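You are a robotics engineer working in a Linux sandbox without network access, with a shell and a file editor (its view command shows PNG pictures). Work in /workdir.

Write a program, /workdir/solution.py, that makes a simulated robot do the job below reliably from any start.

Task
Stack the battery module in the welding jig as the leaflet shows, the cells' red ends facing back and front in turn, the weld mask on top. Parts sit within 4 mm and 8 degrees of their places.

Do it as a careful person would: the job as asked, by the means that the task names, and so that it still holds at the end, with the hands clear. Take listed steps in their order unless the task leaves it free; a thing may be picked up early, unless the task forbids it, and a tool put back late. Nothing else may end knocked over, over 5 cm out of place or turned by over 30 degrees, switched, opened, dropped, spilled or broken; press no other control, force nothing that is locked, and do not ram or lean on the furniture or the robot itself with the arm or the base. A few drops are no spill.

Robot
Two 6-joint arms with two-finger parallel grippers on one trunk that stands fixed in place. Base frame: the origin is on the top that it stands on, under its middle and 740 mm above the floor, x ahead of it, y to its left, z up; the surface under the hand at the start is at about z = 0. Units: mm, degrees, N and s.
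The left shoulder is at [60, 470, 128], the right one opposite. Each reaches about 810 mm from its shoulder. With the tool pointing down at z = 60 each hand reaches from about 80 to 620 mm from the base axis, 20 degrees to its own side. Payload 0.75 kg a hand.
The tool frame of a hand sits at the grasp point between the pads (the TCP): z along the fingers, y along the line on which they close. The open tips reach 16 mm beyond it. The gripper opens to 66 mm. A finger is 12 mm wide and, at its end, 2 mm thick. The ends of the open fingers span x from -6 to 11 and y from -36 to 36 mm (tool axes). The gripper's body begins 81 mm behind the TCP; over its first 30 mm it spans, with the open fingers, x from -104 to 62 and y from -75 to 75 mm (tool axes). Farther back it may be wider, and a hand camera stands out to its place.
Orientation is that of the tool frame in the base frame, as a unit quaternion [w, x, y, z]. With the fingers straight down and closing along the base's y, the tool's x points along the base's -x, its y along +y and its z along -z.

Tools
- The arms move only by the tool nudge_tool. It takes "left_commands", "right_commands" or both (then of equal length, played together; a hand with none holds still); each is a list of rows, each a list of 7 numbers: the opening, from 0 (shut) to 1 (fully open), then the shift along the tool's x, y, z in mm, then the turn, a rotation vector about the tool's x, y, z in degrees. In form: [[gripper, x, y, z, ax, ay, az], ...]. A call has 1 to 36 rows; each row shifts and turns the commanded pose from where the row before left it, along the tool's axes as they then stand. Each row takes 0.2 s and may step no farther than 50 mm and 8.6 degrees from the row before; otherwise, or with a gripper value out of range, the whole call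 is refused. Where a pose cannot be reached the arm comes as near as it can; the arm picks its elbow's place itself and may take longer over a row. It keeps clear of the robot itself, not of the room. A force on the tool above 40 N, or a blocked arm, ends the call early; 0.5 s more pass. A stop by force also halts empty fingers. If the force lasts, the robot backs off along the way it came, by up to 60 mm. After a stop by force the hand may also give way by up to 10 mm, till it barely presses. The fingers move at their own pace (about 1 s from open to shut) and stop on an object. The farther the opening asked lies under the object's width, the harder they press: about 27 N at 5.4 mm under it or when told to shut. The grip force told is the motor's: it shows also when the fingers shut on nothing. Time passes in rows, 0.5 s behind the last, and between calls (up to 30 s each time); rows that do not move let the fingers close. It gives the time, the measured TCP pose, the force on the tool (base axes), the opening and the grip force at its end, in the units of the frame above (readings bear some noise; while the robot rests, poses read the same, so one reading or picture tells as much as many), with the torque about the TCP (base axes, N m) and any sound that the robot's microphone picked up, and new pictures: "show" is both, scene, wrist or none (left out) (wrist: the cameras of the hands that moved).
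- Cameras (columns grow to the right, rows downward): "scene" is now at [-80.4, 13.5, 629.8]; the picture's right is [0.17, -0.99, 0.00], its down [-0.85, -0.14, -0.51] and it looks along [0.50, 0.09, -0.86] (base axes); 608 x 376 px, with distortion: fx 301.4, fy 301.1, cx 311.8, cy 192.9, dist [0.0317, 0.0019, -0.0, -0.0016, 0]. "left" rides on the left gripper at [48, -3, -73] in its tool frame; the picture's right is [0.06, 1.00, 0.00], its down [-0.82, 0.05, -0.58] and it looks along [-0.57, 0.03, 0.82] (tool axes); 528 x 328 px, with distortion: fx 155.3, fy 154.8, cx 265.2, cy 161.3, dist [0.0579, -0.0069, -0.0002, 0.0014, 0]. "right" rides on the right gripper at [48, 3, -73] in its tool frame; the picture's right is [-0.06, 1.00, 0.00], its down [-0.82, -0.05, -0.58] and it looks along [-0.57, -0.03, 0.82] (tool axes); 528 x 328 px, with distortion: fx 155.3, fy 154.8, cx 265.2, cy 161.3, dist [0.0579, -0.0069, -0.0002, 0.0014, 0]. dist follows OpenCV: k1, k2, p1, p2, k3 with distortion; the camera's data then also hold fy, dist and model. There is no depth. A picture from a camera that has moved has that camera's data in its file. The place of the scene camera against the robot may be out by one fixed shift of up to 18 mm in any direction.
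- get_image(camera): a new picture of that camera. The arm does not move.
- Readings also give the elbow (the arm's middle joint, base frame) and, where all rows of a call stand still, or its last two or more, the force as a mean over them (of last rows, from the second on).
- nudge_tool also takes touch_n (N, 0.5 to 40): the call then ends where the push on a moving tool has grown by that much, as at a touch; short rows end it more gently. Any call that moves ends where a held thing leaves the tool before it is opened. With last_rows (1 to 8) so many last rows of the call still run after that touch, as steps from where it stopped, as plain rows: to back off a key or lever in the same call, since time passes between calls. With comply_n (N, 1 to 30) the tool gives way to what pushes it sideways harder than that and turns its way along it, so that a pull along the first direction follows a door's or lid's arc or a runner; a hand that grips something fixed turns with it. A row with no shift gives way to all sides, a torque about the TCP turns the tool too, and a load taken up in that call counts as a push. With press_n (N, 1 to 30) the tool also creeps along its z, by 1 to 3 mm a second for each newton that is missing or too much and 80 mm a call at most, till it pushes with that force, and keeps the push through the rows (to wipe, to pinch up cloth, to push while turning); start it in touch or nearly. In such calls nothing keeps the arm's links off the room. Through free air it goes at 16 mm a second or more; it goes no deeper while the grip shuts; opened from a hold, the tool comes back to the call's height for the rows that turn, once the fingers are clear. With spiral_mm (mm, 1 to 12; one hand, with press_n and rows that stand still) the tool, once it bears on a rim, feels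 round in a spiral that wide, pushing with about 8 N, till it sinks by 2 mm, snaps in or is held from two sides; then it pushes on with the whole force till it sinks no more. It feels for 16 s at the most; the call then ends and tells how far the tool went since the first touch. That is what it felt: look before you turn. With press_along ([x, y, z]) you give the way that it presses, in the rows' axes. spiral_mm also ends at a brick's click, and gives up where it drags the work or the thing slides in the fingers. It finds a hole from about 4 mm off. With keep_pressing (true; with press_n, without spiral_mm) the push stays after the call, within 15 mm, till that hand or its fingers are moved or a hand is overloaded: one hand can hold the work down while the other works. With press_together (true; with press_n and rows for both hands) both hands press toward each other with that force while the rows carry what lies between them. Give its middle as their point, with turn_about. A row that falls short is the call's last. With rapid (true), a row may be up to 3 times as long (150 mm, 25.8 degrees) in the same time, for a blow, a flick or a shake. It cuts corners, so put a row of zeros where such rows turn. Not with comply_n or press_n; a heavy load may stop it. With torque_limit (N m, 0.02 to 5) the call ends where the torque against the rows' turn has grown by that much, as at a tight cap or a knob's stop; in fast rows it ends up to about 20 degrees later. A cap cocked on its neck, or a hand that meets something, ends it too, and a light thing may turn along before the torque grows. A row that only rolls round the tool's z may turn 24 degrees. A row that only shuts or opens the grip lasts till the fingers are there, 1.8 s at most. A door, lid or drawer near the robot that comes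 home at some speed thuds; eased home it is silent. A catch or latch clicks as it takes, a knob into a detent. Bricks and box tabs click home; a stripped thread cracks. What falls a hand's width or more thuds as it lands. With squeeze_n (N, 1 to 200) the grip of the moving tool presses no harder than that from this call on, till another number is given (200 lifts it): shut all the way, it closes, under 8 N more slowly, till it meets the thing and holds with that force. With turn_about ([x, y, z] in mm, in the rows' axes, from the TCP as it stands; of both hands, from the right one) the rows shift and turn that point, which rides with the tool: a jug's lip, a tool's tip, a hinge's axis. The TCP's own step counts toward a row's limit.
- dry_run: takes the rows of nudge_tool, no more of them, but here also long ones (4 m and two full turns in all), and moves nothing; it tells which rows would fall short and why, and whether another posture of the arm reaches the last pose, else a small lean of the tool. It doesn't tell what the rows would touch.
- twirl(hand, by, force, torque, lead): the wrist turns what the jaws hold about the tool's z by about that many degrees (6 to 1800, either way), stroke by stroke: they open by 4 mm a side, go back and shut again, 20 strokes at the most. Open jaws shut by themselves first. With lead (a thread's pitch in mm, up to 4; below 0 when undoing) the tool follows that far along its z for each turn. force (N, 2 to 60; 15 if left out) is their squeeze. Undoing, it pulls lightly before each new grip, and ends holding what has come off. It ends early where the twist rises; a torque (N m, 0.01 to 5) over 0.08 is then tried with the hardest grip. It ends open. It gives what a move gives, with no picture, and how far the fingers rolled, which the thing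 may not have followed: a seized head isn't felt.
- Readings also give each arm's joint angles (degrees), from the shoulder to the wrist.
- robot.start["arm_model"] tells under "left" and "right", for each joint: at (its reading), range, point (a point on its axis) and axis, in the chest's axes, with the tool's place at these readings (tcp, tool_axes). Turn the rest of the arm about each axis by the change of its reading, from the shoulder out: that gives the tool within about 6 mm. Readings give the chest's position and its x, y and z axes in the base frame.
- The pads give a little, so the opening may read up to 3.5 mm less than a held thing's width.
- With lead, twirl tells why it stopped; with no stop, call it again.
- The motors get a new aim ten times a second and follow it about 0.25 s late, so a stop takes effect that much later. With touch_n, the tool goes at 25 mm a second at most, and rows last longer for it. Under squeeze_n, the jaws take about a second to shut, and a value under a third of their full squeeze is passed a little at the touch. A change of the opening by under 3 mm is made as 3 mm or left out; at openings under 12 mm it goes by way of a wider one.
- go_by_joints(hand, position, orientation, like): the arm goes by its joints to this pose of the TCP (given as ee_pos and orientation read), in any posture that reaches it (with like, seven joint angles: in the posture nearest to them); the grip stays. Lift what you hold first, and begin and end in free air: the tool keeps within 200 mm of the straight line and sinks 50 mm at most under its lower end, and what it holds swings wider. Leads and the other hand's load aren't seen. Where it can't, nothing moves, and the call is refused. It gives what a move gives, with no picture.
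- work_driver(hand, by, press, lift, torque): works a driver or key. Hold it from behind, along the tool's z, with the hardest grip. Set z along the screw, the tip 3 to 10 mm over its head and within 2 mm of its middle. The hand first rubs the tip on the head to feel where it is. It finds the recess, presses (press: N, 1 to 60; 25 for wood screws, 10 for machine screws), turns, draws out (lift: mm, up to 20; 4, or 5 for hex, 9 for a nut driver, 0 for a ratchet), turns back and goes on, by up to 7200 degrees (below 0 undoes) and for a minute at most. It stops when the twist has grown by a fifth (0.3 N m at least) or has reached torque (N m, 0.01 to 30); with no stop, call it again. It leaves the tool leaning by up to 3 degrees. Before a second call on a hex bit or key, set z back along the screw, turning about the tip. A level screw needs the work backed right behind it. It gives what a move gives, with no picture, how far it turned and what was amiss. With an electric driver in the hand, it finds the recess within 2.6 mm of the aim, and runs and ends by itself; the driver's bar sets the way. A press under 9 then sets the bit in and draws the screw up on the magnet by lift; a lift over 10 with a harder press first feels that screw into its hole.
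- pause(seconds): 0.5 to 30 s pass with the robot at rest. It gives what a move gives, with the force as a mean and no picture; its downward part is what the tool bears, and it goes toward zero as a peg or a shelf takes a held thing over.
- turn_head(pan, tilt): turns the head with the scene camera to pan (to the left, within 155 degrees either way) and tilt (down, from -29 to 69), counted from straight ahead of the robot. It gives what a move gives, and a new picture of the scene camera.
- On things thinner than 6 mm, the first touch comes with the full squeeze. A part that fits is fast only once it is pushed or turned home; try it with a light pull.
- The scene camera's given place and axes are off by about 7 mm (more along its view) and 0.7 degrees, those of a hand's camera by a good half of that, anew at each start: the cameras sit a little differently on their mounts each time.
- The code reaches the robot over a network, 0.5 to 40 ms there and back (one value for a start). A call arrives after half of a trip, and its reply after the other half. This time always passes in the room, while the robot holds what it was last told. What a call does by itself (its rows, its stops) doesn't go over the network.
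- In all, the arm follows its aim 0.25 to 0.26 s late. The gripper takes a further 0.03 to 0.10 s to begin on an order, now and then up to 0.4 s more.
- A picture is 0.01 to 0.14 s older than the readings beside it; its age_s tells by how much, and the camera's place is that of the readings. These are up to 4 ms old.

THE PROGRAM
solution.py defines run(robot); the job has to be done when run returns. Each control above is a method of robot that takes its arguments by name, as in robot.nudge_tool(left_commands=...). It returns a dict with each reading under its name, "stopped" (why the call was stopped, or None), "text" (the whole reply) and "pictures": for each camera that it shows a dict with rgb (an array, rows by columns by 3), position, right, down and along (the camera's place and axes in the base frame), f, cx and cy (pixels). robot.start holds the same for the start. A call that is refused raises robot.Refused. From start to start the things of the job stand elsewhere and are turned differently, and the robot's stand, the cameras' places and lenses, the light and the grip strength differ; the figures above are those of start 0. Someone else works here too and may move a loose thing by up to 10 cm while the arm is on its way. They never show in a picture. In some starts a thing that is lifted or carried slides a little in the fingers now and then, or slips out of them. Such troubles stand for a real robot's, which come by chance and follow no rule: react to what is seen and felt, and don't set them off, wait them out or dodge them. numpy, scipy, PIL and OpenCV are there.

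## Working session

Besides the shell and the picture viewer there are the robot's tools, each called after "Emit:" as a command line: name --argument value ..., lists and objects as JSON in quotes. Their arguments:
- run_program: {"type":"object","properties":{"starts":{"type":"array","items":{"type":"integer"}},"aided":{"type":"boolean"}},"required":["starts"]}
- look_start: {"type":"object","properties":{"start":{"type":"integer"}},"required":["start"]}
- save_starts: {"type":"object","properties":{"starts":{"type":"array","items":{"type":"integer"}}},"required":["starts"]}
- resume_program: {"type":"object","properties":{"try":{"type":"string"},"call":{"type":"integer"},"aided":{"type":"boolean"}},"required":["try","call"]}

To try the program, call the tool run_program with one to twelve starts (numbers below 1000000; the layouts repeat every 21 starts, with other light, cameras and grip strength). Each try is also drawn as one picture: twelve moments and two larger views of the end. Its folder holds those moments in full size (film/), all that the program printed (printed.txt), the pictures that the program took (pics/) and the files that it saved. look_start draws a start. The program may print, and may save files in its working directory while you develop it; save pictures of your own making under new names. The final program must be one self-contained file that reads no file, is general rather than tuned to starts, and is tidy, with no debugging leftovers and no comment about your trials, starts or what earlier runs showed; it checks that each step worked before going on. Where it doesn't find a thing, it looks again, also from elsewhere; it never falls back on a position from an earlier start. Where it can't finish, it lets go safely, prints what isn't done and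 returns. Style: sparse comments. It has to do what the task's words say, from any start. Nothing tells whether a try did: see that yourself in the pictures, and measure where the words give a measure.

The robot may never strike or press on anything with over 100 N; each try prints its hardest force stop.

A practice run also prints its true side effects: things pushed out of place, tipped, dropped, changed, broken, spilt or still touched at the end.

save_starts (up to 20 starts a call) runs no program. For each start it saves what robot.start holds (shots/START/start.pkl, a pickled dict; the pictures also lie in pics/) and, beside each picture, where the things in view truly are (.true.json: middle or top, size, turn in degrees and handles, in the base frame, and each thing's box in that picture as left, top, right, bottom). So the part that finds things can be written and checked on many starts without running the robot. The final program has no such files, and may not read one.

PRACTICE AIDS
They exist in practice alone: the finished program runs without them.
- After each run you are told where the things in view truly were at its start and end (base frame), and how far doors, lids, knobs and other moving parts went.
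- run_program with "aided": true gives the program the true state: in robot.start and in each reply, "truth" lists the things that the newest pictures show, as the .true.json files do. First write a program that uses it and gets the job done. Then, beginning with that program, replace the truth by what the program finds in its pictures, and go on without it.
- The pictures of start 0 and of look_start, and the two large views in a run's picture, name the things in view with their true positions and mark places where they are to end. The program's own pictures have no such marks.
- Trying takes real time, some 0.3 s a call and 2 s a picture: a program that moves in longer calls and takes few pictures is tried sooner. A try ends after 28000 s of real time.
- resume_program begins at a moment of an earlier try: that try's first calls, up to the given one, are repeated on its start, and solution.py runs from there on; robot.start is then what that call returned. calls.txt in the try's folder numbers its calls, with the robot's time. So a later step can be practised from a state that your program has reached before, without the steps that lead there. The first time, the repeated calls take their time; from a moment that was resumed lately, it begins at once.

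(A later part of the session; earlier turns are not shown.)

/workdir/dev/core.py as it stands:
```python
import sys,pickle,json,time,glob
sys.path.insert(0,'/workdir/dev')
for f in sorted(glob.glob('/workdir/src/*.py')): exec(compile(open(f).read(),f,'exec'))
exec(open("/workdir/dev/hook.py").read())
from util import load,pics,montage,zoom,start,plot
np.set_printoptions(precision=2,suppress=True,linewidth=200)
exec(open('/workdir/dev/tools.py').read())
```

```bash
cd /workdir; cat src/d_models.py; cat src/b_shape.py
```

```text
# ---------------------------------------------------------------- the things of the job
# Each is modelled as it lies in the jig: x to the back, y to the left, z up from its underside.

PITCH, PIN_Y, STUD_X = 32.3, 113.05, 18.0
FLOOR, WALL_TOP, POST_TOP, PIN_TOP = 12.0, 70.6, 120.0, 160.0
TABLE_HALF = 605.0
BAYS = PITCH * np.arange(2.5, -3, -1)
SLOTS = PITCH * np.arange(2, -3, -1)
TRAY_SPOTS = [(x, y) for x in (-52, 52) for y in (-62, 0, 62)]
RACK_SPOTS = [(0, y) for y in (-72, -36, 0, 36, 72)]
DOWN = np.diag([-1.0, 1, -1])
TIPS = np.array([5, 0, 16.0])
PADS = pose(TIPS - [0, 0, 4])


class Grip:
    """A way to hold a shape: the tool's pose T in its frame, and the fingers' openings.

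    A skew grip, for tight spots, comes in rolled and turned, at the pose `approach`, and lets the closing fingers turn the part.
    A rescue grip is for a part that has fallen over."""

    def __init__(self, T, cost, thick, gap, release, roll=0, yaw=0, rescue=False):
        tips = pose(apply(T, TIPS))
        self.T, self.approach = T, tips @ pose(R=rot([0, 0, yaw]) @ T[:3, :3] @ rot([roll, 0, 0])) @ pose(-TIPS)
        self.skew, self.rescue, self.lean = np.hypot(roll, yaw), rescue, tilt_of(T @ pose(R=DOWN))
        self.cost, self.rise = cost + abs(roll) / 3 + abs(yaw) / 6, 12 if self.skew else 30
        self.thick, self.least, self.gap, self.release = thick, max(thick - 4.5, .6), gap, release

    def way_in(self, T):
        """For a part at pose T: the tool's pose, and the direction it comes from in the base and in the part's frame."""
        if not self.rescue:
            return flat(T) @ self.approach, UP, UP
        tool = T @ self.approach
        up = unit(UP - tool[2, 1] * tool[:3, 1])
        return tool, up, up @ T[:3, :3]


def grips(closing, tips, leans, spots=(0,), cost=0, **details):
    return [Grip(pose([0, spot, tips + 5 * abs(np.sin(lean * RAD))], rot([0, 0, closing + flip]) @ rot([0, -lean, 0]) @ DOWN) @ pose(-TIPS),
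                 cost + abs(lean) / 8 + abs(spot) / 20, **details) for lean in leans for flip in (0, 180) for spot in spots]


def rescue_grips(closing, spots, beyond, cost=0, **details):
    """Grips from all round a closing axis (0 for x, 1 for y, 2 for z), with the fingertips so far beyond a spot."""
    y = np.eye(3)[closing]
    z = np.roll(y, 1)
    ways = []
    for angle, flip, spot, reach in itertools.product(range(0, 360, 15), (0, 180), spots, beyond):
        T = pose(spot, rot(angle * y) @ np.c_[np.cross(y, z), y, z] @ rot([0, 0, flip])) @ pose(reach * UP - TIPS)
        lean = tilt_of(T @ pose(R=DOWN))
        ways.append(Grip(T, cost + min(lean / 30, 3) ** 2 - (reach - max(beyond)) / 3, rescue=True, **details))
    return ways


def link_grips():
    along, across = dict(thick=10, gap=24, release=16), dict(thick=14.8, gap=26, release=20, cost=4)
    ways = grips(0, 5, range(-30, 31, 10), **along) + grips(90, 7, range(-30, 31, 10), **across)
    for roll, yaw in itertools.product(range(-21, 22, 7), range(-30, 31, 10)):
        if roll or yaw:
            skew = dict(leans=range(-35, 56, 5), roll=roll, yaw=yaw)
            ways += grips(0, 5 + abs(roll) / 6, **along, **skew) + grips(90, 7 + abs(roll) / 22, **across, **skew)
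    ways += rescue_grips(1, [(0, 0, 9), (0, 0, 11)], (0, 2), **along) + rescue_grips(0, [(0, 0, 7.5)], (0, 2), **across)
    ways += rescue_grips(2, [(0, 0, 7.5)], (0, 2), **across) + rescue_grips(1, [(0, 0, 1)], (1, 4, 7), 2, thick=48, gap=60, release=56)
    return sorted(ways, key=lambda grip: grip.cost)


LINK_GRIPS = link_grips()


def jig_shape():
    s = Shape()
    inner, slot, groove, post = 28.9, 2.25, 33.8, 96.3
    s.block(-54.4, 54.4, -150, 150, 0, FLOOR, step=5, bevel=.8)
    for e in (-1, 1):
        s.block(-40, 40, e * post, e * 125.5, FLOOR, POST_TOP, step=4, bevel=.8)
        s.rod(0, e * PIN_Y, POST_TOP + 3, PIN_TOP - 7, 3.95, DARK)
        s.solid(-2.8, 2.8, e * PIN_Y - 2.8, e * PIN_Y + 2.8, POST_TOP, PIN_TOP)
        s.line((e * 40, -post, WALL_TOP), (e * 40, post, WALL_TOP), (e, 0, 1), step=4)
        s.solid(e * groove, e * 40, -post, post, FLOOR, WALL_TOP)
        s.line((-inner, e * post, FLOOR), (inner, e * post, FLOOR), (0, e, 0), BRIGHT, step=4)
        for y0, y1 in zip([*(SLOTS + slot), -post], [post, *(SLOTS - slot)]):
            s.solid(e * inner, e * 40, y0, y1, FLOOR, WALL_TOP)
            s.line((e * inner, y0, WALL_TOP), (e * inner, y1, WALL_TOP), (-e, 0, 1))
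        for y in SLOTS:
            for o in (-1, 1):
                a = (e * inner, y + o * slot, WALL_TOP)
                s.line(a, (e * groove, *a[1:]), (0, -o, 0), BRIGHT, trim=1.2)
                s.line(a, (*a[:2], FLOOR + 8), (0, -o, 0), BRIGHT, step=5)
            s.line((e * groove, y - slot, WALL_TOP), (e * groove, y + slot, WALL_TOP), (-e, 0, 0), BRIGHT)
    return s.done()


def plate_shape():
    s = Shape(2.5)
    s.solid(-33, 33, -1.5, 1.5, 0, 102)
    for e in (-1, 1):
        for o in (-1, 1):
            s.line((e * 33, o * 1.5, 0), (e * 33, o * 1.5, 102), (e, o, 0), bevel=.5)
            s.line((-33, o * 1.5, 51 + 51 * e), (33, o * 1.5, 51 + 51 * e), (0, o, e), bevel=.5)
            s.line((e * 33, -.3, 51 + 51 * o), (e * 33, .3, 51 + 51 * o), (e, 0, o), WARM if o < 0 else ANY, weight=6)
    s.paint(lambda x, y, z: ('yellow', True))
    openings = dict(leans=(0, 10, 20, -10), thick=3, gap=20, release=13)
    ways = grips(0, 69, **openings) + grips(0, 80, cost=3, **openings)
    ways += rescue_grips(1, [(0, 0, 96)], (6, 14, 24), thick=3, gap=14, release=13)
    return s.done(period=180, need=.36, grips=ways)


def cell_shape():
    s = Shape()
    s.block(-28, 28, -13.8, 13.8, 0, 108.6, foot=True, bevel=2, trim=3)
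    s.rect(10, 26.1, -11.75, 11.75, 108.8, RED)
    for x in (-STUD_X, STUD_X):
        s.ring(x, 0, 113.2, 6.6, BRIGHT, n=18)
        s.solid(x - 2.2, x + 2.2, -2.2, 2.2, 108, 120)
    s.ring(0, 0, 109, 4.1, BRIGHT, n=10)
    s.paint(lambda x, y, z: ('blue', True) if z < 80 or abs(y) > 13 else ('red', True) if x > 10 else ('blue', False))
    openings = dict(leans=(0, 10, 18), spots=(-1.5, 1.5), thick=56, gap=66, release=66)
    ways = [g for tips, cost in ((77, 0), (83, 2), (90, 4)) for g in grips(90, tips, cost=cost, **openings)]
    wide, narrow = dict(thick=56, gap=66, release=66), dict(thick=27.6, gap=42, release=38)
    for z, cost in ((65, 0), (85, 0), (45, 0), (25, 4), (98, 4)):
        ways += rescue_grips(0, [(0, 0, z)], (3, 9), cost, **wide) + rescue_grips(1, [(0, 0, z)], (-12, 3, 12), cost, **narrow)
    return s.done(grips=ways, lies=[(90, 0, 0), (0, 90, 0)])


def carrier_shape():
    s = Shape()
    s.solid(-30, 30, -124.6, 124.6, 0, 3)
    s.rect(-30, 30, -124.6, 124.6, 3, WARM, step=5)
    s.block(-5.1, 5.1, -102, 102, 3, 12.8, step=6)
    for e in (-1, 1):
        s.ring(0, e * PIN_Y, 3, 4.2, WARM, True, 10)
        s.ring(-STUD_X, e * PIN_Y, 4, 6.7, WARM, True, 12)
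        s.block(8.5, 28.1, e * 103.7, e * 122.5, 3, 7.6, DARK if e > 0 else RED)
        s.mark((14, 22), (e * 109, e * 117), 7, 'dark' if e > 0 else 'red', .15)
        for y in BAYS:
            s.ring(e * STUD_X, y, 3, 8.25, WARM, True)
    for k, y in enumerate(SLOTS):
        e = 1 if k % 2 else -1
        s.block(e * 5.1, e * 29.3, y - 1.1, y + 1.1, 3, 9.2)
    s.mark((-22, 0, 22), (-97, *SLOTS, 97), 4, 'orange', .7)
    s.mark((-39, 39), np.linspace(-110, 110, 6), 3, 'orange', -.5)
    s.mark((-15, 15), (-134, 134), 3, 'orange', -.3)
    s.paint(lambda x, y, z: ('orange', True))
    openings = dict(thick=10.2, gap=24, release=16.5)
    ways = grips(90, 5.5, (0, 10, 20, 28, -10, -20), (-14, 14), **openings)
    return s.done(grips=ways + rescue_grips(0, [(0, y, 7.5) for y in (-14, 14)], [0], **openings), repeats=SLOTS)


def mask_shape():
    s = Shape()
    s.solid(-29.2, 29.2, -124.6, 124.6, 16.4, 20.4)
    s.rect(-29.2, 29.2, -124.6, 124.6, 20.4, WARM, step=5)
    s.block(-6.7, 6.7, -29.5, 29.5, 20.4, 43.5, DARK, bevel=2)
    for e in (-1, 1):
        s.ring(0, e * PIN_Y, 20.4, 3.9, WARM, True, 10)
        s.solid(e * 12, e * 24, -87, 87, 0, 16.4)
        for y in BAYS:
            s.ring(e * STUD_X, y, 20.4, 4.05, WARM, True, 10)
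    s.mark((-22, 0, 22), (-117, -97, -65, 65, 97, 117), 20.4, 'yellow', .8)
    s.mark([0], (-20, 0, 20), 40, 'dark', .2)
    s.mark((-39, 39), np.linspace(-110, 110, 6), 20.4, 'yellow', -.5)
    s.mark((-15, 15), (-134, 134), 20.4, 'yellow', -.3)
    s.paint(lambda x, y, z: ('yellow', abs(x) > 7 or abs(y) > 30))
    openings = dict(thick=13.4, gap=36, release=26)
    ways = grips(90, 26, (0, 10, 20, 28, -10, -20), (0, -12, 12), **openings)
    return s.done(period=180, need=.38, grips=ways + rescue_grips(0, [(0, 0, 30)], [2], **openings), repeats=SLOTS)


def link_shape(knob=None):
    s = Shape(1.5)
    s.solid(-7.4, 7.4, -24, 24, 0, 2)
    s.rect(-7.4, 7.4, -24, 24, 1.8, trim=1)
    s.rect(-6.8, 6.8, -23.4, 23.4, 0, trim=1)
    s.block(-7.4, 7.4, -5, 5, 2, 15, {'dark': DARK, 'red': RED, None: ANY}[knob], trim=1, bevel=.5)
    for e in (-1, 1):
        s.ring(0, e * PITCH / 2, 1.8, 4.25, hole=True)
        s.ring(0, e * PITCH / 2, .2, 4.25, hole=True)
    if knob:
        s.mark((-5, 5), (-21, -11, 11, 21), 2, 'orange', .7)
        s.mark((-3, 3), [0], 12, knob, .5)
        s.mark((-22, 22), (-16, 16), 2, 'orange', -.8)
        s.mark([0], (-36, 36), 2, 'orange', -.4)
    else:
        s.mark((-4, 4), (-19, -10, 10, 19), 2, 'busy', .7)
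        s.mark((-4, 4), [0], 10, 'busy', .3)
        s.mark((-26, 26), (-20, 0, 20), 2, 'busy', -.5)
        s.mark((-6, 6), (-50, -38, 38, 50), 2, 'busy', -.7)
        s.mark([0], (-10, 0, 10), 4, 'orange', -1)
    return s.done(period=180, need=.3, grips=LINK_GRIPS, lies=[(0, 90, 0), (0, 180, 0), (145.6, 0, 0)])


def tray_shape():
    s = Shape(5)
    s.block(-92, 92, -92, 92, 0, 20, DARK, foot=True, bevel=1)
    s.mark((-85, 0, 85), (-85, 85), 18, 'dark', .3)
    s.mark((-102, 102), (-70, 0, 70), 10, 'dark', -.2)
    s.mark((-70, 0, 70), (-102, 102), 10, 'dark', -.2)
    for x, y in TRAY_SPOTS:
        s.mark((x - 18, x + 18), [y], 45, 'blue', .08)
        s.mark((x + 13, x + 23), (y - 9, y + 9), 113, 'red', .1)
    return s.done(holds=('cell', TRAY_SPOTS, 5))


def rack_shape():
    s = Shape(4)
    s.block(-40, 40, -92, 92, 0, 30, DARK, foot=True, bevel=.5)
    s.mark((-36, 36), (-86, -54, -18, 18, 54, 86), 12, 'dark', .3)
    s.mark((-50, 50), (-70, 0, 70), 5, 'dark', -.2)
    s.mark((-25, 25), (-102, 102), 5, 'dark', -.2)
    for x, y in RACK_SPOTS:
        s.mark((-28, 0, 28), [y], 103, 'yellow', .1)
        s.mark((-28, 28), [y], 40, 'yellow', .06)
        s.mark((-42, 42), [y], 112, 'yellow', -.05)
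    return s.done(period=180, holds=('plate', RACK_SPOTS, 6))


def leaflet_shape():
    s = Shape(10)
    s.line((0, -211.5, 5), (0, 211.5, 5), (-1, 0, 0), BRIGHT)
    s.line((151.5, -211.5, 266), (151.5, 211.5, 266), (0, 0, 1), BRIGHT)
    for e in (-1, 1):
        s.line((0, e * 211.5, 5), (151.5, e * 211.5, 266), (0, e, 0), BRIGHT)
    for z in range(0, 280, 20):
        s.solid(.577 * z - 4, 220, -220, 220, z, z + 20)
    return s.done(hollow=True)


def table_shape():
    """The table from the middle of its back edge, with the wall behind it and limits to both sides."""
    s = Shape(12)
    s.solid(-15, 200, -900, 900, 0, 900)
    for e in (-1, 1):
        s.line((0, e * 260, 0), (0, e * 590, 0), (1, 0, 0), BRIGHT)
        s.line((0, e * TABLE_HALF, 0), (-380, e * TABLE_HALF, 0), (0, e, 0), BRIGHT)
        s.solid(-900, 0, e * (TABLE_HALF + 130), e * 900, 0, 900)
    return s.done(hollow=True)


def stand_shape():
    s = Shape()
    drums = [(0, 0, 49, 38), (0, 0, 32, 100)] + [(60, y, r, z) for y in (-470, 470) for r, z in ((110, 12), (66, 80), (50, 160))]
    for x, y, r, z in drums:
        for a, b in ((r, .42 * r), (.42 * r, r), (.76 * r, .76 * r)):
            s.solid(x - a, x + a, y - b, y + b, 0, z)
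    for z in range(100, 500, 80):
        s.solid(-.2 * z - 10, 36 - .2 * z, -18, 18, z, z + 80)
    for y in (-470, 470):
        s.solid(-150, 60, y - 55, y + 55, 0, 80)
    return s.done()


def foot_gap(X):
    """How far points are sideways from the foot of the nearer arm. It overhangs the table, so flat parts may lie under it."""
    return np.hypot(X[:, 0] - 60, np.abs(X[:, 1]) - 470) - 118


SHAPES = {'jig': jig_shape(), 'plate': plate_shape(), 'cell': cell_shape(), 'carrier': carrier_shape(), 'mask': mask_shape(),
          'link': link_shape(), 'black link': link_shape('dark'), 'red link': link_shape('red'),
          'tray': tray_shape(), 'rack': rack_shape(), 'leaflet': leaflet_shape(), 'table': table_shape(), 'stand': stand_shape()}


# ---------------------------------------------------------------- shapes

ANY, BRIGHT, DARK, WARM, RED = range(5)
CHANNEL = np.array([[0, 0, 0], [.4, .4, .2], [-.4, -.4, -.2], [.7, .4, -1.1], [1.2, -1.2, 0]], np.float32)


class Shape:
    """A rigid model: edge samples and coloured marks to look for, and solid boxes that hide and block."""

    def __init__(self, step=3.0):
        self.step = step
        self.rows, self.solids, self.marks, self.skin = [], [], [], []

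    def count(self, n):
        return int(n) + 2

    def line(self, a, b, out=(0, 0, 0), kind=ANY, trim=1.5, step=None, weight=1.0, bevel=0.0):
        a, b = np.array(a, float), np.array(b, float)
        length = norm(b - a)
        t = (b - a) / length
        trim = min(trim, length / 3)
        for s in np.linspace(trim, length - trim, self.count((length - 2 * trim) / (step or self.step))):
            self.rows.append([*(a + s * t), *t, *out, kind, weight, bevel])

    def ring(self, x, y, z, r, kind=ANY, hole=False, n=14, weight=1.0):
        side = -1 if hole else 1
        for a in (np.arange(n) + .5) * 2 * np.pi / n:
            c, s = np.cos(a), np.sin(a)
            self.rows.append([x + r * c, y + r * s, z, -s, c, 0, side * c, side * s, 0, kind, weight, 0])

    def rect(self, x0, x1, y0, y1, z, kind=ANY, up=0, **kw):
        for x, o in ((x0, -1), (x1, 1)):
            self.line((x, y0, z), (x, y1, z), (o, 0, up), kind, **kw)
        for y, o in ((y0, -1), (y1, 1)):
            self.line((x0, y, z), (x1, y, z), (0, o, up), kind, **kw)

    def rod(self, x, y, z0, z1, r, kind=ANY):
        for z in np.linspace(z0, z1, self.count((z1 - z0) / self.step)):
            for side in (-r, r):
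                self.rows.append([x, y, z, 0, 0, 1, 0, 0, 0, kind, 1, side])

    def solid(self, x0, x1, y0, y1, z0, z1):
        self.solids.append([[min(x0, x1), min(y0, y1), z0], [max(x0, x1), max(y0, y1), z1]])

    def block(self, x0, x1, y0, y1, z0, z1, kind=ANY, foot=False, **kw):
        (x0, x1), (y0, y1) = sorted((x0, x1)), sorted((y0, y1))
        self.solid(x0, x1, y0, y1, z0, z1)
        self.rect(x0, x1, y0, y1, z1, kind, 1, **kw)
        if foot:
            self.rect(x0, x1, y0, y1, z0, kind, -1, **kw)
        if z1 - z0 > 8:
            for x, ox in ((x0, -1), (x1, 1)):
                for y, oy in ((y0, -1), (y1, 1)):
                    self.line((x, y, z0), (x, y, z1), (ox, oy, 0), kind, **kw)

    def mark(self, xs, ys, z, tint, weight):
        """Points that show this tint (or, with a weight below 0, do not)."""
        self.marks += [(x, y, z, tint, weight / (len(xs) * len(ys))) for x in xs for y in ys]

    def paint(self, colour):
        """Covers the first box with patches, seen from its middle; `colour` gives the tint of a place and whether it shows."""
        low, high = np.array(self.solids[0])
        size, self.middle = high - low, (low + high) / 2
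        for axis, side in itertools.product(range(3), (-1, 1)):
            normal, counts = side * np.eye(3)[axis], np.where(np.arange(3) == axis, 1, np.ceil(size / 14)).astype(int)
            for cell in np.ndindex(*counts):
                point = ((np.array(cell) + .5) / counts - .5 + normal / 2) * size
                self.skin.append((point, normal * np.prod(size / counts) / size[axis], *colour(*point + self.middle)))

    def resting(self, turn):
        """The pose in which the shape, turned so, lies on the table with its middle over the origin."""
        X = self.corners.reshape(-1, 3) @ rot(turn).T
        return pose(-np.r_[(X.min(0) + X.max(0))[:2] / 2, X[:, 2].min()], rot(turn))

    def toppled(self, T):
        """The pose in which the shape comes to lie if it tips over from pose T."""
        axis = np.abs(T[2, :3]).argmax()
        up = T[:3, axis] * np.sign(T[2, axis])
        rest = self.resting(rotvec(rot(np.cross(up, UP) / np.sinc(np.arccos(min(up[2], 1)) / np.pi) / RAD) @ T[:3, :3]))
        return pose(apply(T, self.corners.mean((0, 1))) * [1, 1, 0]) @ rest

    def done(self, period=360, grips=(), holds=None, hollow=False, need=.42, lies=(), repeats=()):
        r = np.array(self.rows, float).reshape(-1, 12)
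        self.point, self.along, self.out = r[:, :3], r[:, 3:6], r[:, 6:9]
        self.kind, self.weight, self.radius = r[:, 9].astype(int), r[:, 10], r[:, 11]
        self.boxes = np.array(self.solids, float).reshape(-1, 2, 3)
        self.corners = np.stack([self.boxes[:, list(c), [0, 1, 2]] for c in np.ndindex(2, 2, 2)], 1)
        x, y, self.top = self.boxes[:, 1].max(0, initial=0)
        self.foot = np.array([(a, b, 0) for a in (-x, x) for b in (-y, y)])
        self.rests = [np.eye(4), *map(self.resting, lies)]
        self.repeats = repeats
        self.period, self.grips, self.holds, self.hollow, self.need = period, grips, holds, hollow, need
        return self


def blocked(eye, X, boxes, grow=-0.25):
    """Which of the sight lines from eye to X pass through one of the boxes."""
    if not len(boxes) or not len(X):
        return np.zeros(len(X), bool)
    d = X - eye
    k = (1 / np.where(np.abs(d) < 1e-6, 1e-6, d))[:, None]
    a, b = (boxes[:, 0] - grow - eye) * k, (boxes[:, 1] + grow - eye) * k
    near, far = np.minimum(a, b).max(2), np.maximum(a, b).min(2)
    return ((near < far) & (far > 0) & (near < 1)).any(1)
```

```bash
cd /workdir; cat src/c_view.py; cat dev/t_lk.py
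```

```text
# ---------------------------------------------------------------- pictures

class View:
    """One picture; T is the camera's pose as far as it is known."""

    def __init__(self, pic):
        self.f = np.array([pic['f'], pic.get('fy', pic['f'])])
        self.c = np.array([pic['cx'], pic['cy']])
        self.dist = np.array(pic.get('dist', [0] * 5), float)
        self.T = pose(pic['position'], rigid(np.array([pic['right'], pic['down'], pic['along']]).T))
        rgb = np.asarray(pic['rgb'], np.float32)
        self.h, self.w = rgb.shape[:2]
        self.hidden, self.mount, self.width = np.zeros((self.h, self.w), np.uint8), np.eye(4), 0.0
        px = rgb[::3, ::3].reshape(-1, 3)
        level = px.mean(1)
        grey = px[(level > np.percentile(level, 55)) & (level < 240) & (np.ptp(px, axis=1) < .3 * level)]
        self.rgb = rgb * (160 / np.maximum(np.median(grey if len(grey) > 50 else px, axis=0), 20)).astype(np.float32)
        smooth = cv2.GaussianBlur(self.rgb, (0, 0), .6)
        self.gx = cv2.Scharr(smooth, -1, 1, 0) / 32
        self.gy = cv2.Scharr(smooth, -1, 0, 1) / 32
        self.tints = None

    def project(self, X):
        z = np.maximum(X[..., 2], 1e-3)
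        x, y = np.clip(X[..., 0] / z, -2.4, 2.4), np.clip(X[..., 1] / z, -2.4, 2.4)
        k1, k2, p1, p2, k3 = self.dist
        r = x * x + y * y
        s = np.minimum(r, 5.0)
        g = 1 + s * (k1 + s * (k2 + s * k3))
        return np.stack([x * g + 2 * p1 * x * y + p2 * (r + 2 * x * x),
                         y * g + p1 * (r + 2 * y * y) + 2 * p2 * x * y], -1) * self.f + self.c

    def pixels(self, X):
        return self.project(apply(inv(self.T), X))

    def rays(self, uv):
        uv = np.asarray(uv, float).reshape(-1, 2)
        d = np.c_[(uv - self.c) / self.f, np.ones(len(uv))]
        for _ in range(12):
            d[:, :2] += .85 * (uv - self.project(d)) / self.f
        return d @ self.T[:3, :3].T

    def on_level(self, uv, z):
        d = self.rays(uv)
        return self.T[:3, 3] + d * ((z - self.T[2, 3]) / np.minimum(d[:, 2], -1e-3))[:, None]

    def between_fingers(self, C):
        X = apply(self.mount, C)
        return (np.abs(X[:, 1]) < self.width / 2 + .9) & (X[:, 2] < 8)

    def inside(self, uv, in_front=False):
        u, v = uv[..., 0], uv[..., 1]
        ok = (u > 3) & (v > 3) & (u < self.w - 4) & (v < self.h - 4)
        return ok & (in_front | (self.hidden[np.where(ok, v + .5, 0).astype(int), np.where(ok, u + .5, 0).astype(int)] == 0))

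    @staticmethod
    def sample(image, uv):
        m = np.ascontiguousarray(uv.reshape(len(uv), -1, 2), np.float32)
        out = cv2.remap(image, m, None, cv2.INTER_LINEAR, borderMode=cv2.BORDER_REPLICATE)
        return out.reshape(uv.shape[:-1] + image.shape[2:])

    def tint(self, name):
        """How much each pixel shows of a tint, from 0 to 1."""
        if self.tints is None:
            r, g, b = cv2.split(cv2.GaussianBlur(self.rgb, (0, 0), .6))
            grey, green = (r + g + b) / 3, (g - b) / (np.abs(r - b) + 3)
            warm = ramp((r - b) / (r + 25), .17, .33)
            level = cv2.medianBlur(np.clip(grey, 0, 255).astype(np.uint8), 11).astype(np.float32)
            rough = cv2.GaussianBlur(np.abs(grey - level) / (level + 30), (0, 0), 1.2)
            calm = max(np.percentile(rough, 30), .004)
            self.tints = {
                'blue': ramp((b - r) / (b + 25), .12, .3), 'yellow': warm * ramp(green, .52, .64),
                'orange': warm * ramp(green, .62, .52) * ramp(green, .06, .18), 'red': warm * ramp(green, .24, .1),
                'dark': ramp(np.maximum(r, b), 115, 80), 'busy': ramp(rough, 2.5 * calm, 2.5 * calm + .025)}
        return self.tints[name]


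class Edges:
    """The edge samples of a shape that a view shows when the shape has pose T in the camera's frame."""

    def __init__(self, view, shape, T, others=(), idx=None):
        self.view = view
        eye = inv(T)[:3, 3]
        sight = eye - shape.point
        side = np.cross(shape.along, sight)
        side /= norm(side, 1)[:, None] + 1e-9
        side *= np.sign((side * shape.out).sum(1) + 1e-6 * shape.radius + 1e-9)[:, None]
        crease = ((shape.out * sight > 0).sum(1) > 1) & (np.abs(shape.out).sum(1) > 1.9)
        out = np.where(crease[:, None], shape.out * .71, side)
        X = shape.point + (out - shape.out) * np.abs(shape.radius)[:, None]
        C = apply(T, X)
        uv = view.project(C)
        if idx is None:
            idx = np.flatnonzero((C[:, 2] > 8) & view.inside(uv, view.between_fingers(C)))
            if not shape.hollow:
                idx = idx[~blocked(eye, (X + .9 * shape.out * shape.radius[:, None])[idx], shape.boxes)]
            for other, To in others:
                back = inv(To)
                idx = idx[~blocked(back[:3, 3], apply(back, C[idx]), other.boxes, .3)]
        X, C, uv, out = X[idx], C[idx], uv[idx], out[idx]
        D = np.stack([(view.project(C + .05 * T[:3, i]) - uv) / .05 for i in range(3)], -1)
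        t = np.einsum('nij,nj->ni', D, shape.along[idx])
        stretch = norm(t, 1) + 1e-9
        n = np.c_[t[:, 1], -t[:, 0]] / stretch[:, None]
        n *= np.where(np.einsum('ni,nij,nj->n', n, D, out) < 0, -1, 1)[:, None]
        self.kind = np.where(crease[idx], ANY, shape.kind[idx])
        self.weight = shape.weight[idx] * np.minimum(1, stretch * shape.step / 2.5) * np.where(crease[idx], .4, 1)
        self.J2 = np.concatenate([D, np.cross(X[:, None], D) * RAD], 2)
        self.J = np.einsum('ni,nij->nj', n, self.J2)
        self.idx, self.X, self.uv, self.n = idx, X, uv, n

    def response(self, uv, keep=slice(None)):
        """Strength of the expected edge at uv (samples by places by 2)."""
        n, kind = self.n[keep].astype(np.float32), self.kind[keep]
        gx, gy = View.sample(self.view.gx, uv), View.sample(self.view.gy, uv)
        nx, ny = n[:, 0, None, None], n[:, 1, None, None]
        across, beside = gx * nx + gy * ny, gx * ny - gy * nx
        w = CHANNEL[kind][:, None]
        free = (kind == ANY)[:, None]
        a = np.where(free, np.sqrt((across ** 2).mean(2)), -(across * w).sum(2))
        b = np.where(free, np.sqrt((beside ** 2).mean(2)), np.abs((beside * w).sum(2)))
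        return np.maximum(a, 0), b

    def match(self, reach):
        """Offset along each normal to the likeliest edge, and how sure it is."""
        s = np.arange(-np.ceil(reach.max() + 1), np.ceil(reach.max() + 1) + .1, .5)
        a, b = self.response(self.uv[:, None] + s[None, :, None] * self.n[:, None])
        a = cv2.GaussianBlur(a.astype(np.float32), (5, 1), .8)
        mid = a[:, 1:-1]
        good = np.maximum(mid - .8 * b[:, 1:-1] - 1, 0)
        sure = good / (good + 4) * ((mid > a[:, :-2]) & (mid >= a[:, 2:]))
        k = (sure * np.exp(-2 * (s[1:-1] / reach[:, None]) ** 2)).argmax(1)
        i = np.arange(len(k))
        lo, top, hi = a[i, k], a[i, k + 1], a[i, k + 2]
        d = s[k + 1] + .25 * np.clip((hi - lo) / np.maximum(2 * top - lo - hi, 1e-6), -1, 1)
        return d, sure[i, k] * (np.abs(d) < reach)


def seeds(view, shape, guess, prior, others=(), count=4):
    """The best poses on a grid over the prior, with their scores."""
    e = Edges(view, shape, guess, others)
    if len(e.uv) < 8:
        return []
    keep = np.unique(np.linspace(0, len(e.uv) - 1, 220).astype(int))
    L = np.linalg.cholesky(prior + 1e-8 * np.eye(6))
    _, sv, V = np.linalg.svd((e.J2[keep] @ L).reshape(-1, 6) / np.sqrt(len(keep)), full_matrices=False)
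    pitch = 1.3
    while np.prod(2 * np.floor(2.8 * sv / pitch) + 1) > 8000:
        pitch *= 1.1
    axes = [np.arange(-m, m + 1) * pitch / s for m, s in zip(np.floor(2.8 * sv / pitch), np.maximum(sv, 1e-6))]
    grid = np.stack(np.meshgrid(*axes, indexing='ij'), -1).reshape(-1, 6)
    grid = grid[norm(grid, 1) < 3.3]
    x = grid @ V @ L.T
    shift = np.moveaxis(e.J2[keep] @ x.T, 1, 2).astype(np.float32)
    a, b = e.response(e.uv[keep, None] + shift, keep)
    good = np.maximum(a - .8 * b - 1, 0)
    score = e.weight[keep] @ (good / (good + 4)) / e.weight[keep].sum() - .004 * (grid ** 2).sum(1)
    found = []
    while len(found) < count and score.max() > -1:
        k = score.argmax()
        found.append((score[k], guess @ twist(x[k])))
        score[np.sqrt(((shift - shift[:, k:k + 1]) ** 2).sum(2).mean(0)) < 2.2 * pitch] = -1
    return found


class Fit:
    """Pose T of a shape in the camera's frame, refined on its edges from a guess with covariance `prior`."""

    def __init__(self, view, shape, guess, prior, others=(), wide=True):
        self.view, self.shape, self.guess, self.others = view, shape, guess, others
        self.prior = prior + 1e-8 * np.eye(6)
        self.T, self.cov, self.score, self.seen = guess, self.prior, 0.0, 0.0
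        starts = [T for _, T in seeds(view, shape, guess, prior, others)] if wide else [guess]
        tried = [t for t in map(self.refine, starts) if t]
        if tried:
            _, self.T, self.cov, self.score, self.seen, self.edges, self.offset = max(tried, key=lambda t: t[0])

    def evidence(self):
        return (self.score - .25) * self.seen

    def refine(self, T):
        info = np.linalg.inv(self.prior)
        for reach in (4.0, 3.0, 2.2, 1.8, 1.5, 1.5):
            e = Edges(self.view, self.shape, T, self.others, None if reach in (4.0, 1.8) else idx)
            idx = e.idx
            if len(idx) < 8:
                return None
            d, sure = e.match(np.full(len(idx), reach))
            x0, x = untwist(inv(self.guess) @ T), np.zeros(6)
            for _ in range(3):
                w = e.weight * sure / (1 + ((d - e.J @ x) / (.3 * reach)) ** 2)
                w *= min(1, 150 / (w.sum() + 1e-6)) / .7 ** 2
                H = e.J.T @ (e.J * w[:, None]) + info
                x = np.linalg.solve(H, e.J.T @ (w * d) - info @ x0)
            T = T @ twist(x)
        r = d - e.J @ x
        seen = e.weight.sum()
        score = (e.weight * sure * np.exp(-.5 * (r / .6) ** 2)).sum() / seen
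        return score - .003 * (x0 @ info @ x0), T, np.linalg.inv(H), score, seen, e, np.where(sure > .2, r, np.nan)


def hunt(view, shape, guesses, prior, others=(), merit=lambda fit: fit.score * min(1, fit.seen / 30)):
    """The best fit around any of several guesses."""
    found = sorted((s for T in guesses for s in seeds(view, shape, T, prior, others, 2)), key=lambda s: -s[0])
    fits = [Fit(view, shape, T, prior, others, wide=False) for _, T in found[:8]]
    return max(fits, key=merit, default=None)


def likeness(view, marks, T):
    """How well the colours agree with the marks of a shape at pose T: 1 at best."""
    uv = view.pixels(apply(T, [m[:3] for m in marks]))
    shown = [(m[4], View.sample(view.tint(m[3]), p[None])[0]) for m, p, ok in zip(marks, uv, view.inside(uv)) if ok]
    return sum(w * tint for w, tint in shown) / max(sum(w for w, _ in shown if w > 0), .1)


def coverage(view, maps, shape, p, R):
    """For many poses of a shape's middle: the solid angle over which its skin's colours are borne out, and the whole."""
    point, normal, tint, shows = (np.array(column) for column in zip(*shape.skin))
    turns = (view.T[:3, :3].T @ R).transpose(0, 2, 1)
    C = point @ turns + apply(inv(view.T), p)[:, None]
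    area = np.maximum(-(normal @ turns * C).sum(2), 0) / norm(C, 2) ** 3
    uv = view.project(C)
    found = sum(View.sample(maps[name], uv) * (tint == name) for name in maps)
    return (area * np.where(shows, found, -np.maximum(found, 0))).sum(1), (area * shows).sum(1) + 1e-6


def tumble(views, maps, shape, relief, count=3000):
    """The score and pose in which a shape's skin best covers its colours, resting on the relief in any way but head down."""
    random = np.random.default_rng(0)
    flips = np.array([np.diag(d) for d in ((1, 1, 1), (-1, -1, 1), (1, -1, -1), (-1, 1, -1))])
    hull = np.concatenate([shape.corners.reshape(-1, 3) - shape.middle, [patch[0] for patch in shape.skin[::2]]])

    def scores(p, R):
        return sum(np.array(coverage(view, m, shape, p, R)) for view, m in zip(views, maps))

    spots = np.argwhere(maps[0][shape.skin[0][2]] > .5)[:, ::-1]
    if len(spots) < 40:
        return 0.0, np.eye(4)
    p = views[0].on_level(random.choice(spots, count), random.uniform(0, 110, count))
    R = Rotation.from_quat(random.normal(size=(count, 4))).as_matrix()
    for size in np.geomspace(25, .7, 18):
        R[R[:, 2, 2] < -.4] *= [1, -1, -1]
        p[:, 2] += np.clip(0, *relief(p[:, None] + hull @ R.transpose(0, 2, 1)))
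        best = np.argsort(-scores(p, R)[0])[:count // 10].repeat(10)
        step = random.normal(size=(count, 6)) * size * (np.arange(count) % 10 > 0)[:, None]
        flip = flips[random.integers(4, size=count) * (np.arange(count) % 10 > 7)]
        p, R = p[best] + .6 * step[:, :3], R[best] @ flip @ Rotation.from_rotvec(step[:, 3:] * RAD).as_matrix()
    agree, whole = scores(p[:1].repeat(4, 0), R[0] @ flips)
    k = np.argmax(agree / whole + .001 * (R[0] @ flips)[:, 2, 2])
    return agree[k] / whole[k], pose(p[0], R[0] @ flips[k]) @ pose(-shape.middle)


def sweep(view, marks, area, yaws, free=1, count=1, pitch=3.0):
    """Poses on the table, in the area (x0, x1, y0, y1), at which the colours agree best with the marks, with their scores."""
    pad = int(max(np.hypot(*m[:2]) for m in marks) / pitch) + 2
    xs, ys = (np.arange(a - pad * pitch, b + (pad + 1) * pitch, pitch) for a, b in (area[:2], area[2:]))
    nx, ny = len(xs) - 2 * pad, len(ys) - 2 * pad
    layers = {}
    for z in {m[2] for m in marks}:
        C = apply(inv(view.T), np.stack(np.meshgrid(xs, ys, [z], indexing='ij'), -1)[:, :, 0])
        uv = view.project(C)
        shown = view.inside(uv) & (C[..., 2] > 10)
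        for tint in {m[3] for m in marks if m[2] == z}:
            layers[z, tint] = View.sample(view.tint(tint) * free, uv) * shown
    best, turn = np.full((nx, ny), -9, np.float32), np.zeros((nx, ny))
    for yaw in yaws:
        total = np.zeros((nx, ny), np.float32)
        shifts = np.round(apply(pose(yaw=yaw), [m[:3] for m in marks])[:, :2] / pitch).astype(int) + pad
        for (i, j), (_, _, z, tint, weight) in zip(shifts, marks):
            total += np.float32(weight) * layers[z, tint][i:i + nx, j:j + ny]
        turn[total > best] = yaw
        best = np.maximum(best, total)
    found, r, full = [], int(30 / pitch), sum(m[4] for m in marks if m[4] > 0)
    for _ in range(count):
        i, j = np.unravel_index(best.argmax(), best.shape)
        found.append((float(best[i, j]) / full, pose([xs[i + pad], ys[j + pad], 0], yaw=turn[i, j])))
        best[max(i - r, 0):i + r + 1, max(j - r, 0):j + r + 1] = -9
    return found
from core import *
rows={}
for run in sys.argv[1:]:
    L=load(run);bad={'033_start76':(1250,1404),'033_start77':(1211,1271)}.get(run,(0,0))
    for f in L['fits']:
        if f['kind'] in LINKS and not f['held']:
            T=f['C']@f['T']
            if T[2,3]<100: continue
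            v=getview(run,L,f['call'],f['cam']);false=bad[0]<=f['call']<=bad[1]
            if false and f['score']<.28: continue
            uv=v.project(apply(f['T'],[(x,y,15) for x in(-4,0,4) for y in(-2,2)]));ok=v.inside(uv)
            if ok.sum()<2: rows.setdefault((f['kind'],false,'hid'),[]).append([f['score']]);continue
            rows.setdefault((f['kind'],false,''),[]).append([f['score'],*(View.sample(v.tint(n),uv[ok]).mean() for n in('orange','dark','red'))])
for k,r in sorted(rows.items()):
    r=np.array(r);print(k,len(r));print(np.percentile(r,[0,5,50,95,100],axis=0).T)
```

```bash
cd /workdir/dev; cat ed.py; python t_lk.py $(cd ../runs; ls -d 03[013]_* 029_* 028_*) 2>&1 | tail -40
```

```text
def sub(f,a,b,n=1):
    f='/workdir/src/'+f.removesuffix('.py')+'.py' if '/' not in f else f
    s=open(f).read(); assert a in s,(f,a); open(f,'w').write(s.replace(a,b) if n==0 else s.replace(a,b,n))
def cut(f,a,b,new=''):
    f='/workdir/src/'+f.removesuffix('.py')+'.py' if '/' not in f else f
    s=open(f).read(); i=s.index(a); j=s.index(b,i) if b else len(s); open(f,'w').write(s[:i]+new+s[j:])
('black link', False, '') 23
[[0.37 0.39 0.48 0.54 0.54]
 [0.   0.   0.   0.   0.  ]
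 [0.   1.   1.   1.   1.  ]
 [0.   0.   0.   0.   0.  ]]
('black link', True, '') 12
[[0.28 0.29 0.32 0.35 0.36]
 [1.   1.   1.   1.   1.  ]
 [0.   0.   0.   0.03 0.06]
 [0.   0.   0.   0.   0.  ]]
('link', False, '') 120
[[0.4  0.51 0.62 0.71 0.77]
 [0.   0.   0.   0.   0.  ]
 [0.   0.   0.   0.67 0.89]
 [0.   0.   0.   0.   0.  ]]
('link', True, '') 7
[[0.3  0.3  0.33 0.38 0.38]
 [1.   1.   1.   1.   1.  ]
 [0.   0.   0.   0.   0.  ]
 [0.   0.   0.   0.   0.  ]]
('red link', False, '') 23
[[0.38 0.4  0.47 0.57 0.58]
 [0.   0.   0.   0.   0.  ]
 [0.   0.   0.   0.   0.  ]
 [1.   1.   1.   1.   1.  ]]
('red link', True, '') 10
[[0.28 0.28 0.35 0.36 0.36]
 [1.   1.   1.   1.   1.  ]
 [0.   0.   0.   0.05 0.06]
 [0.   0.   0.   0.   0.  ]]
```

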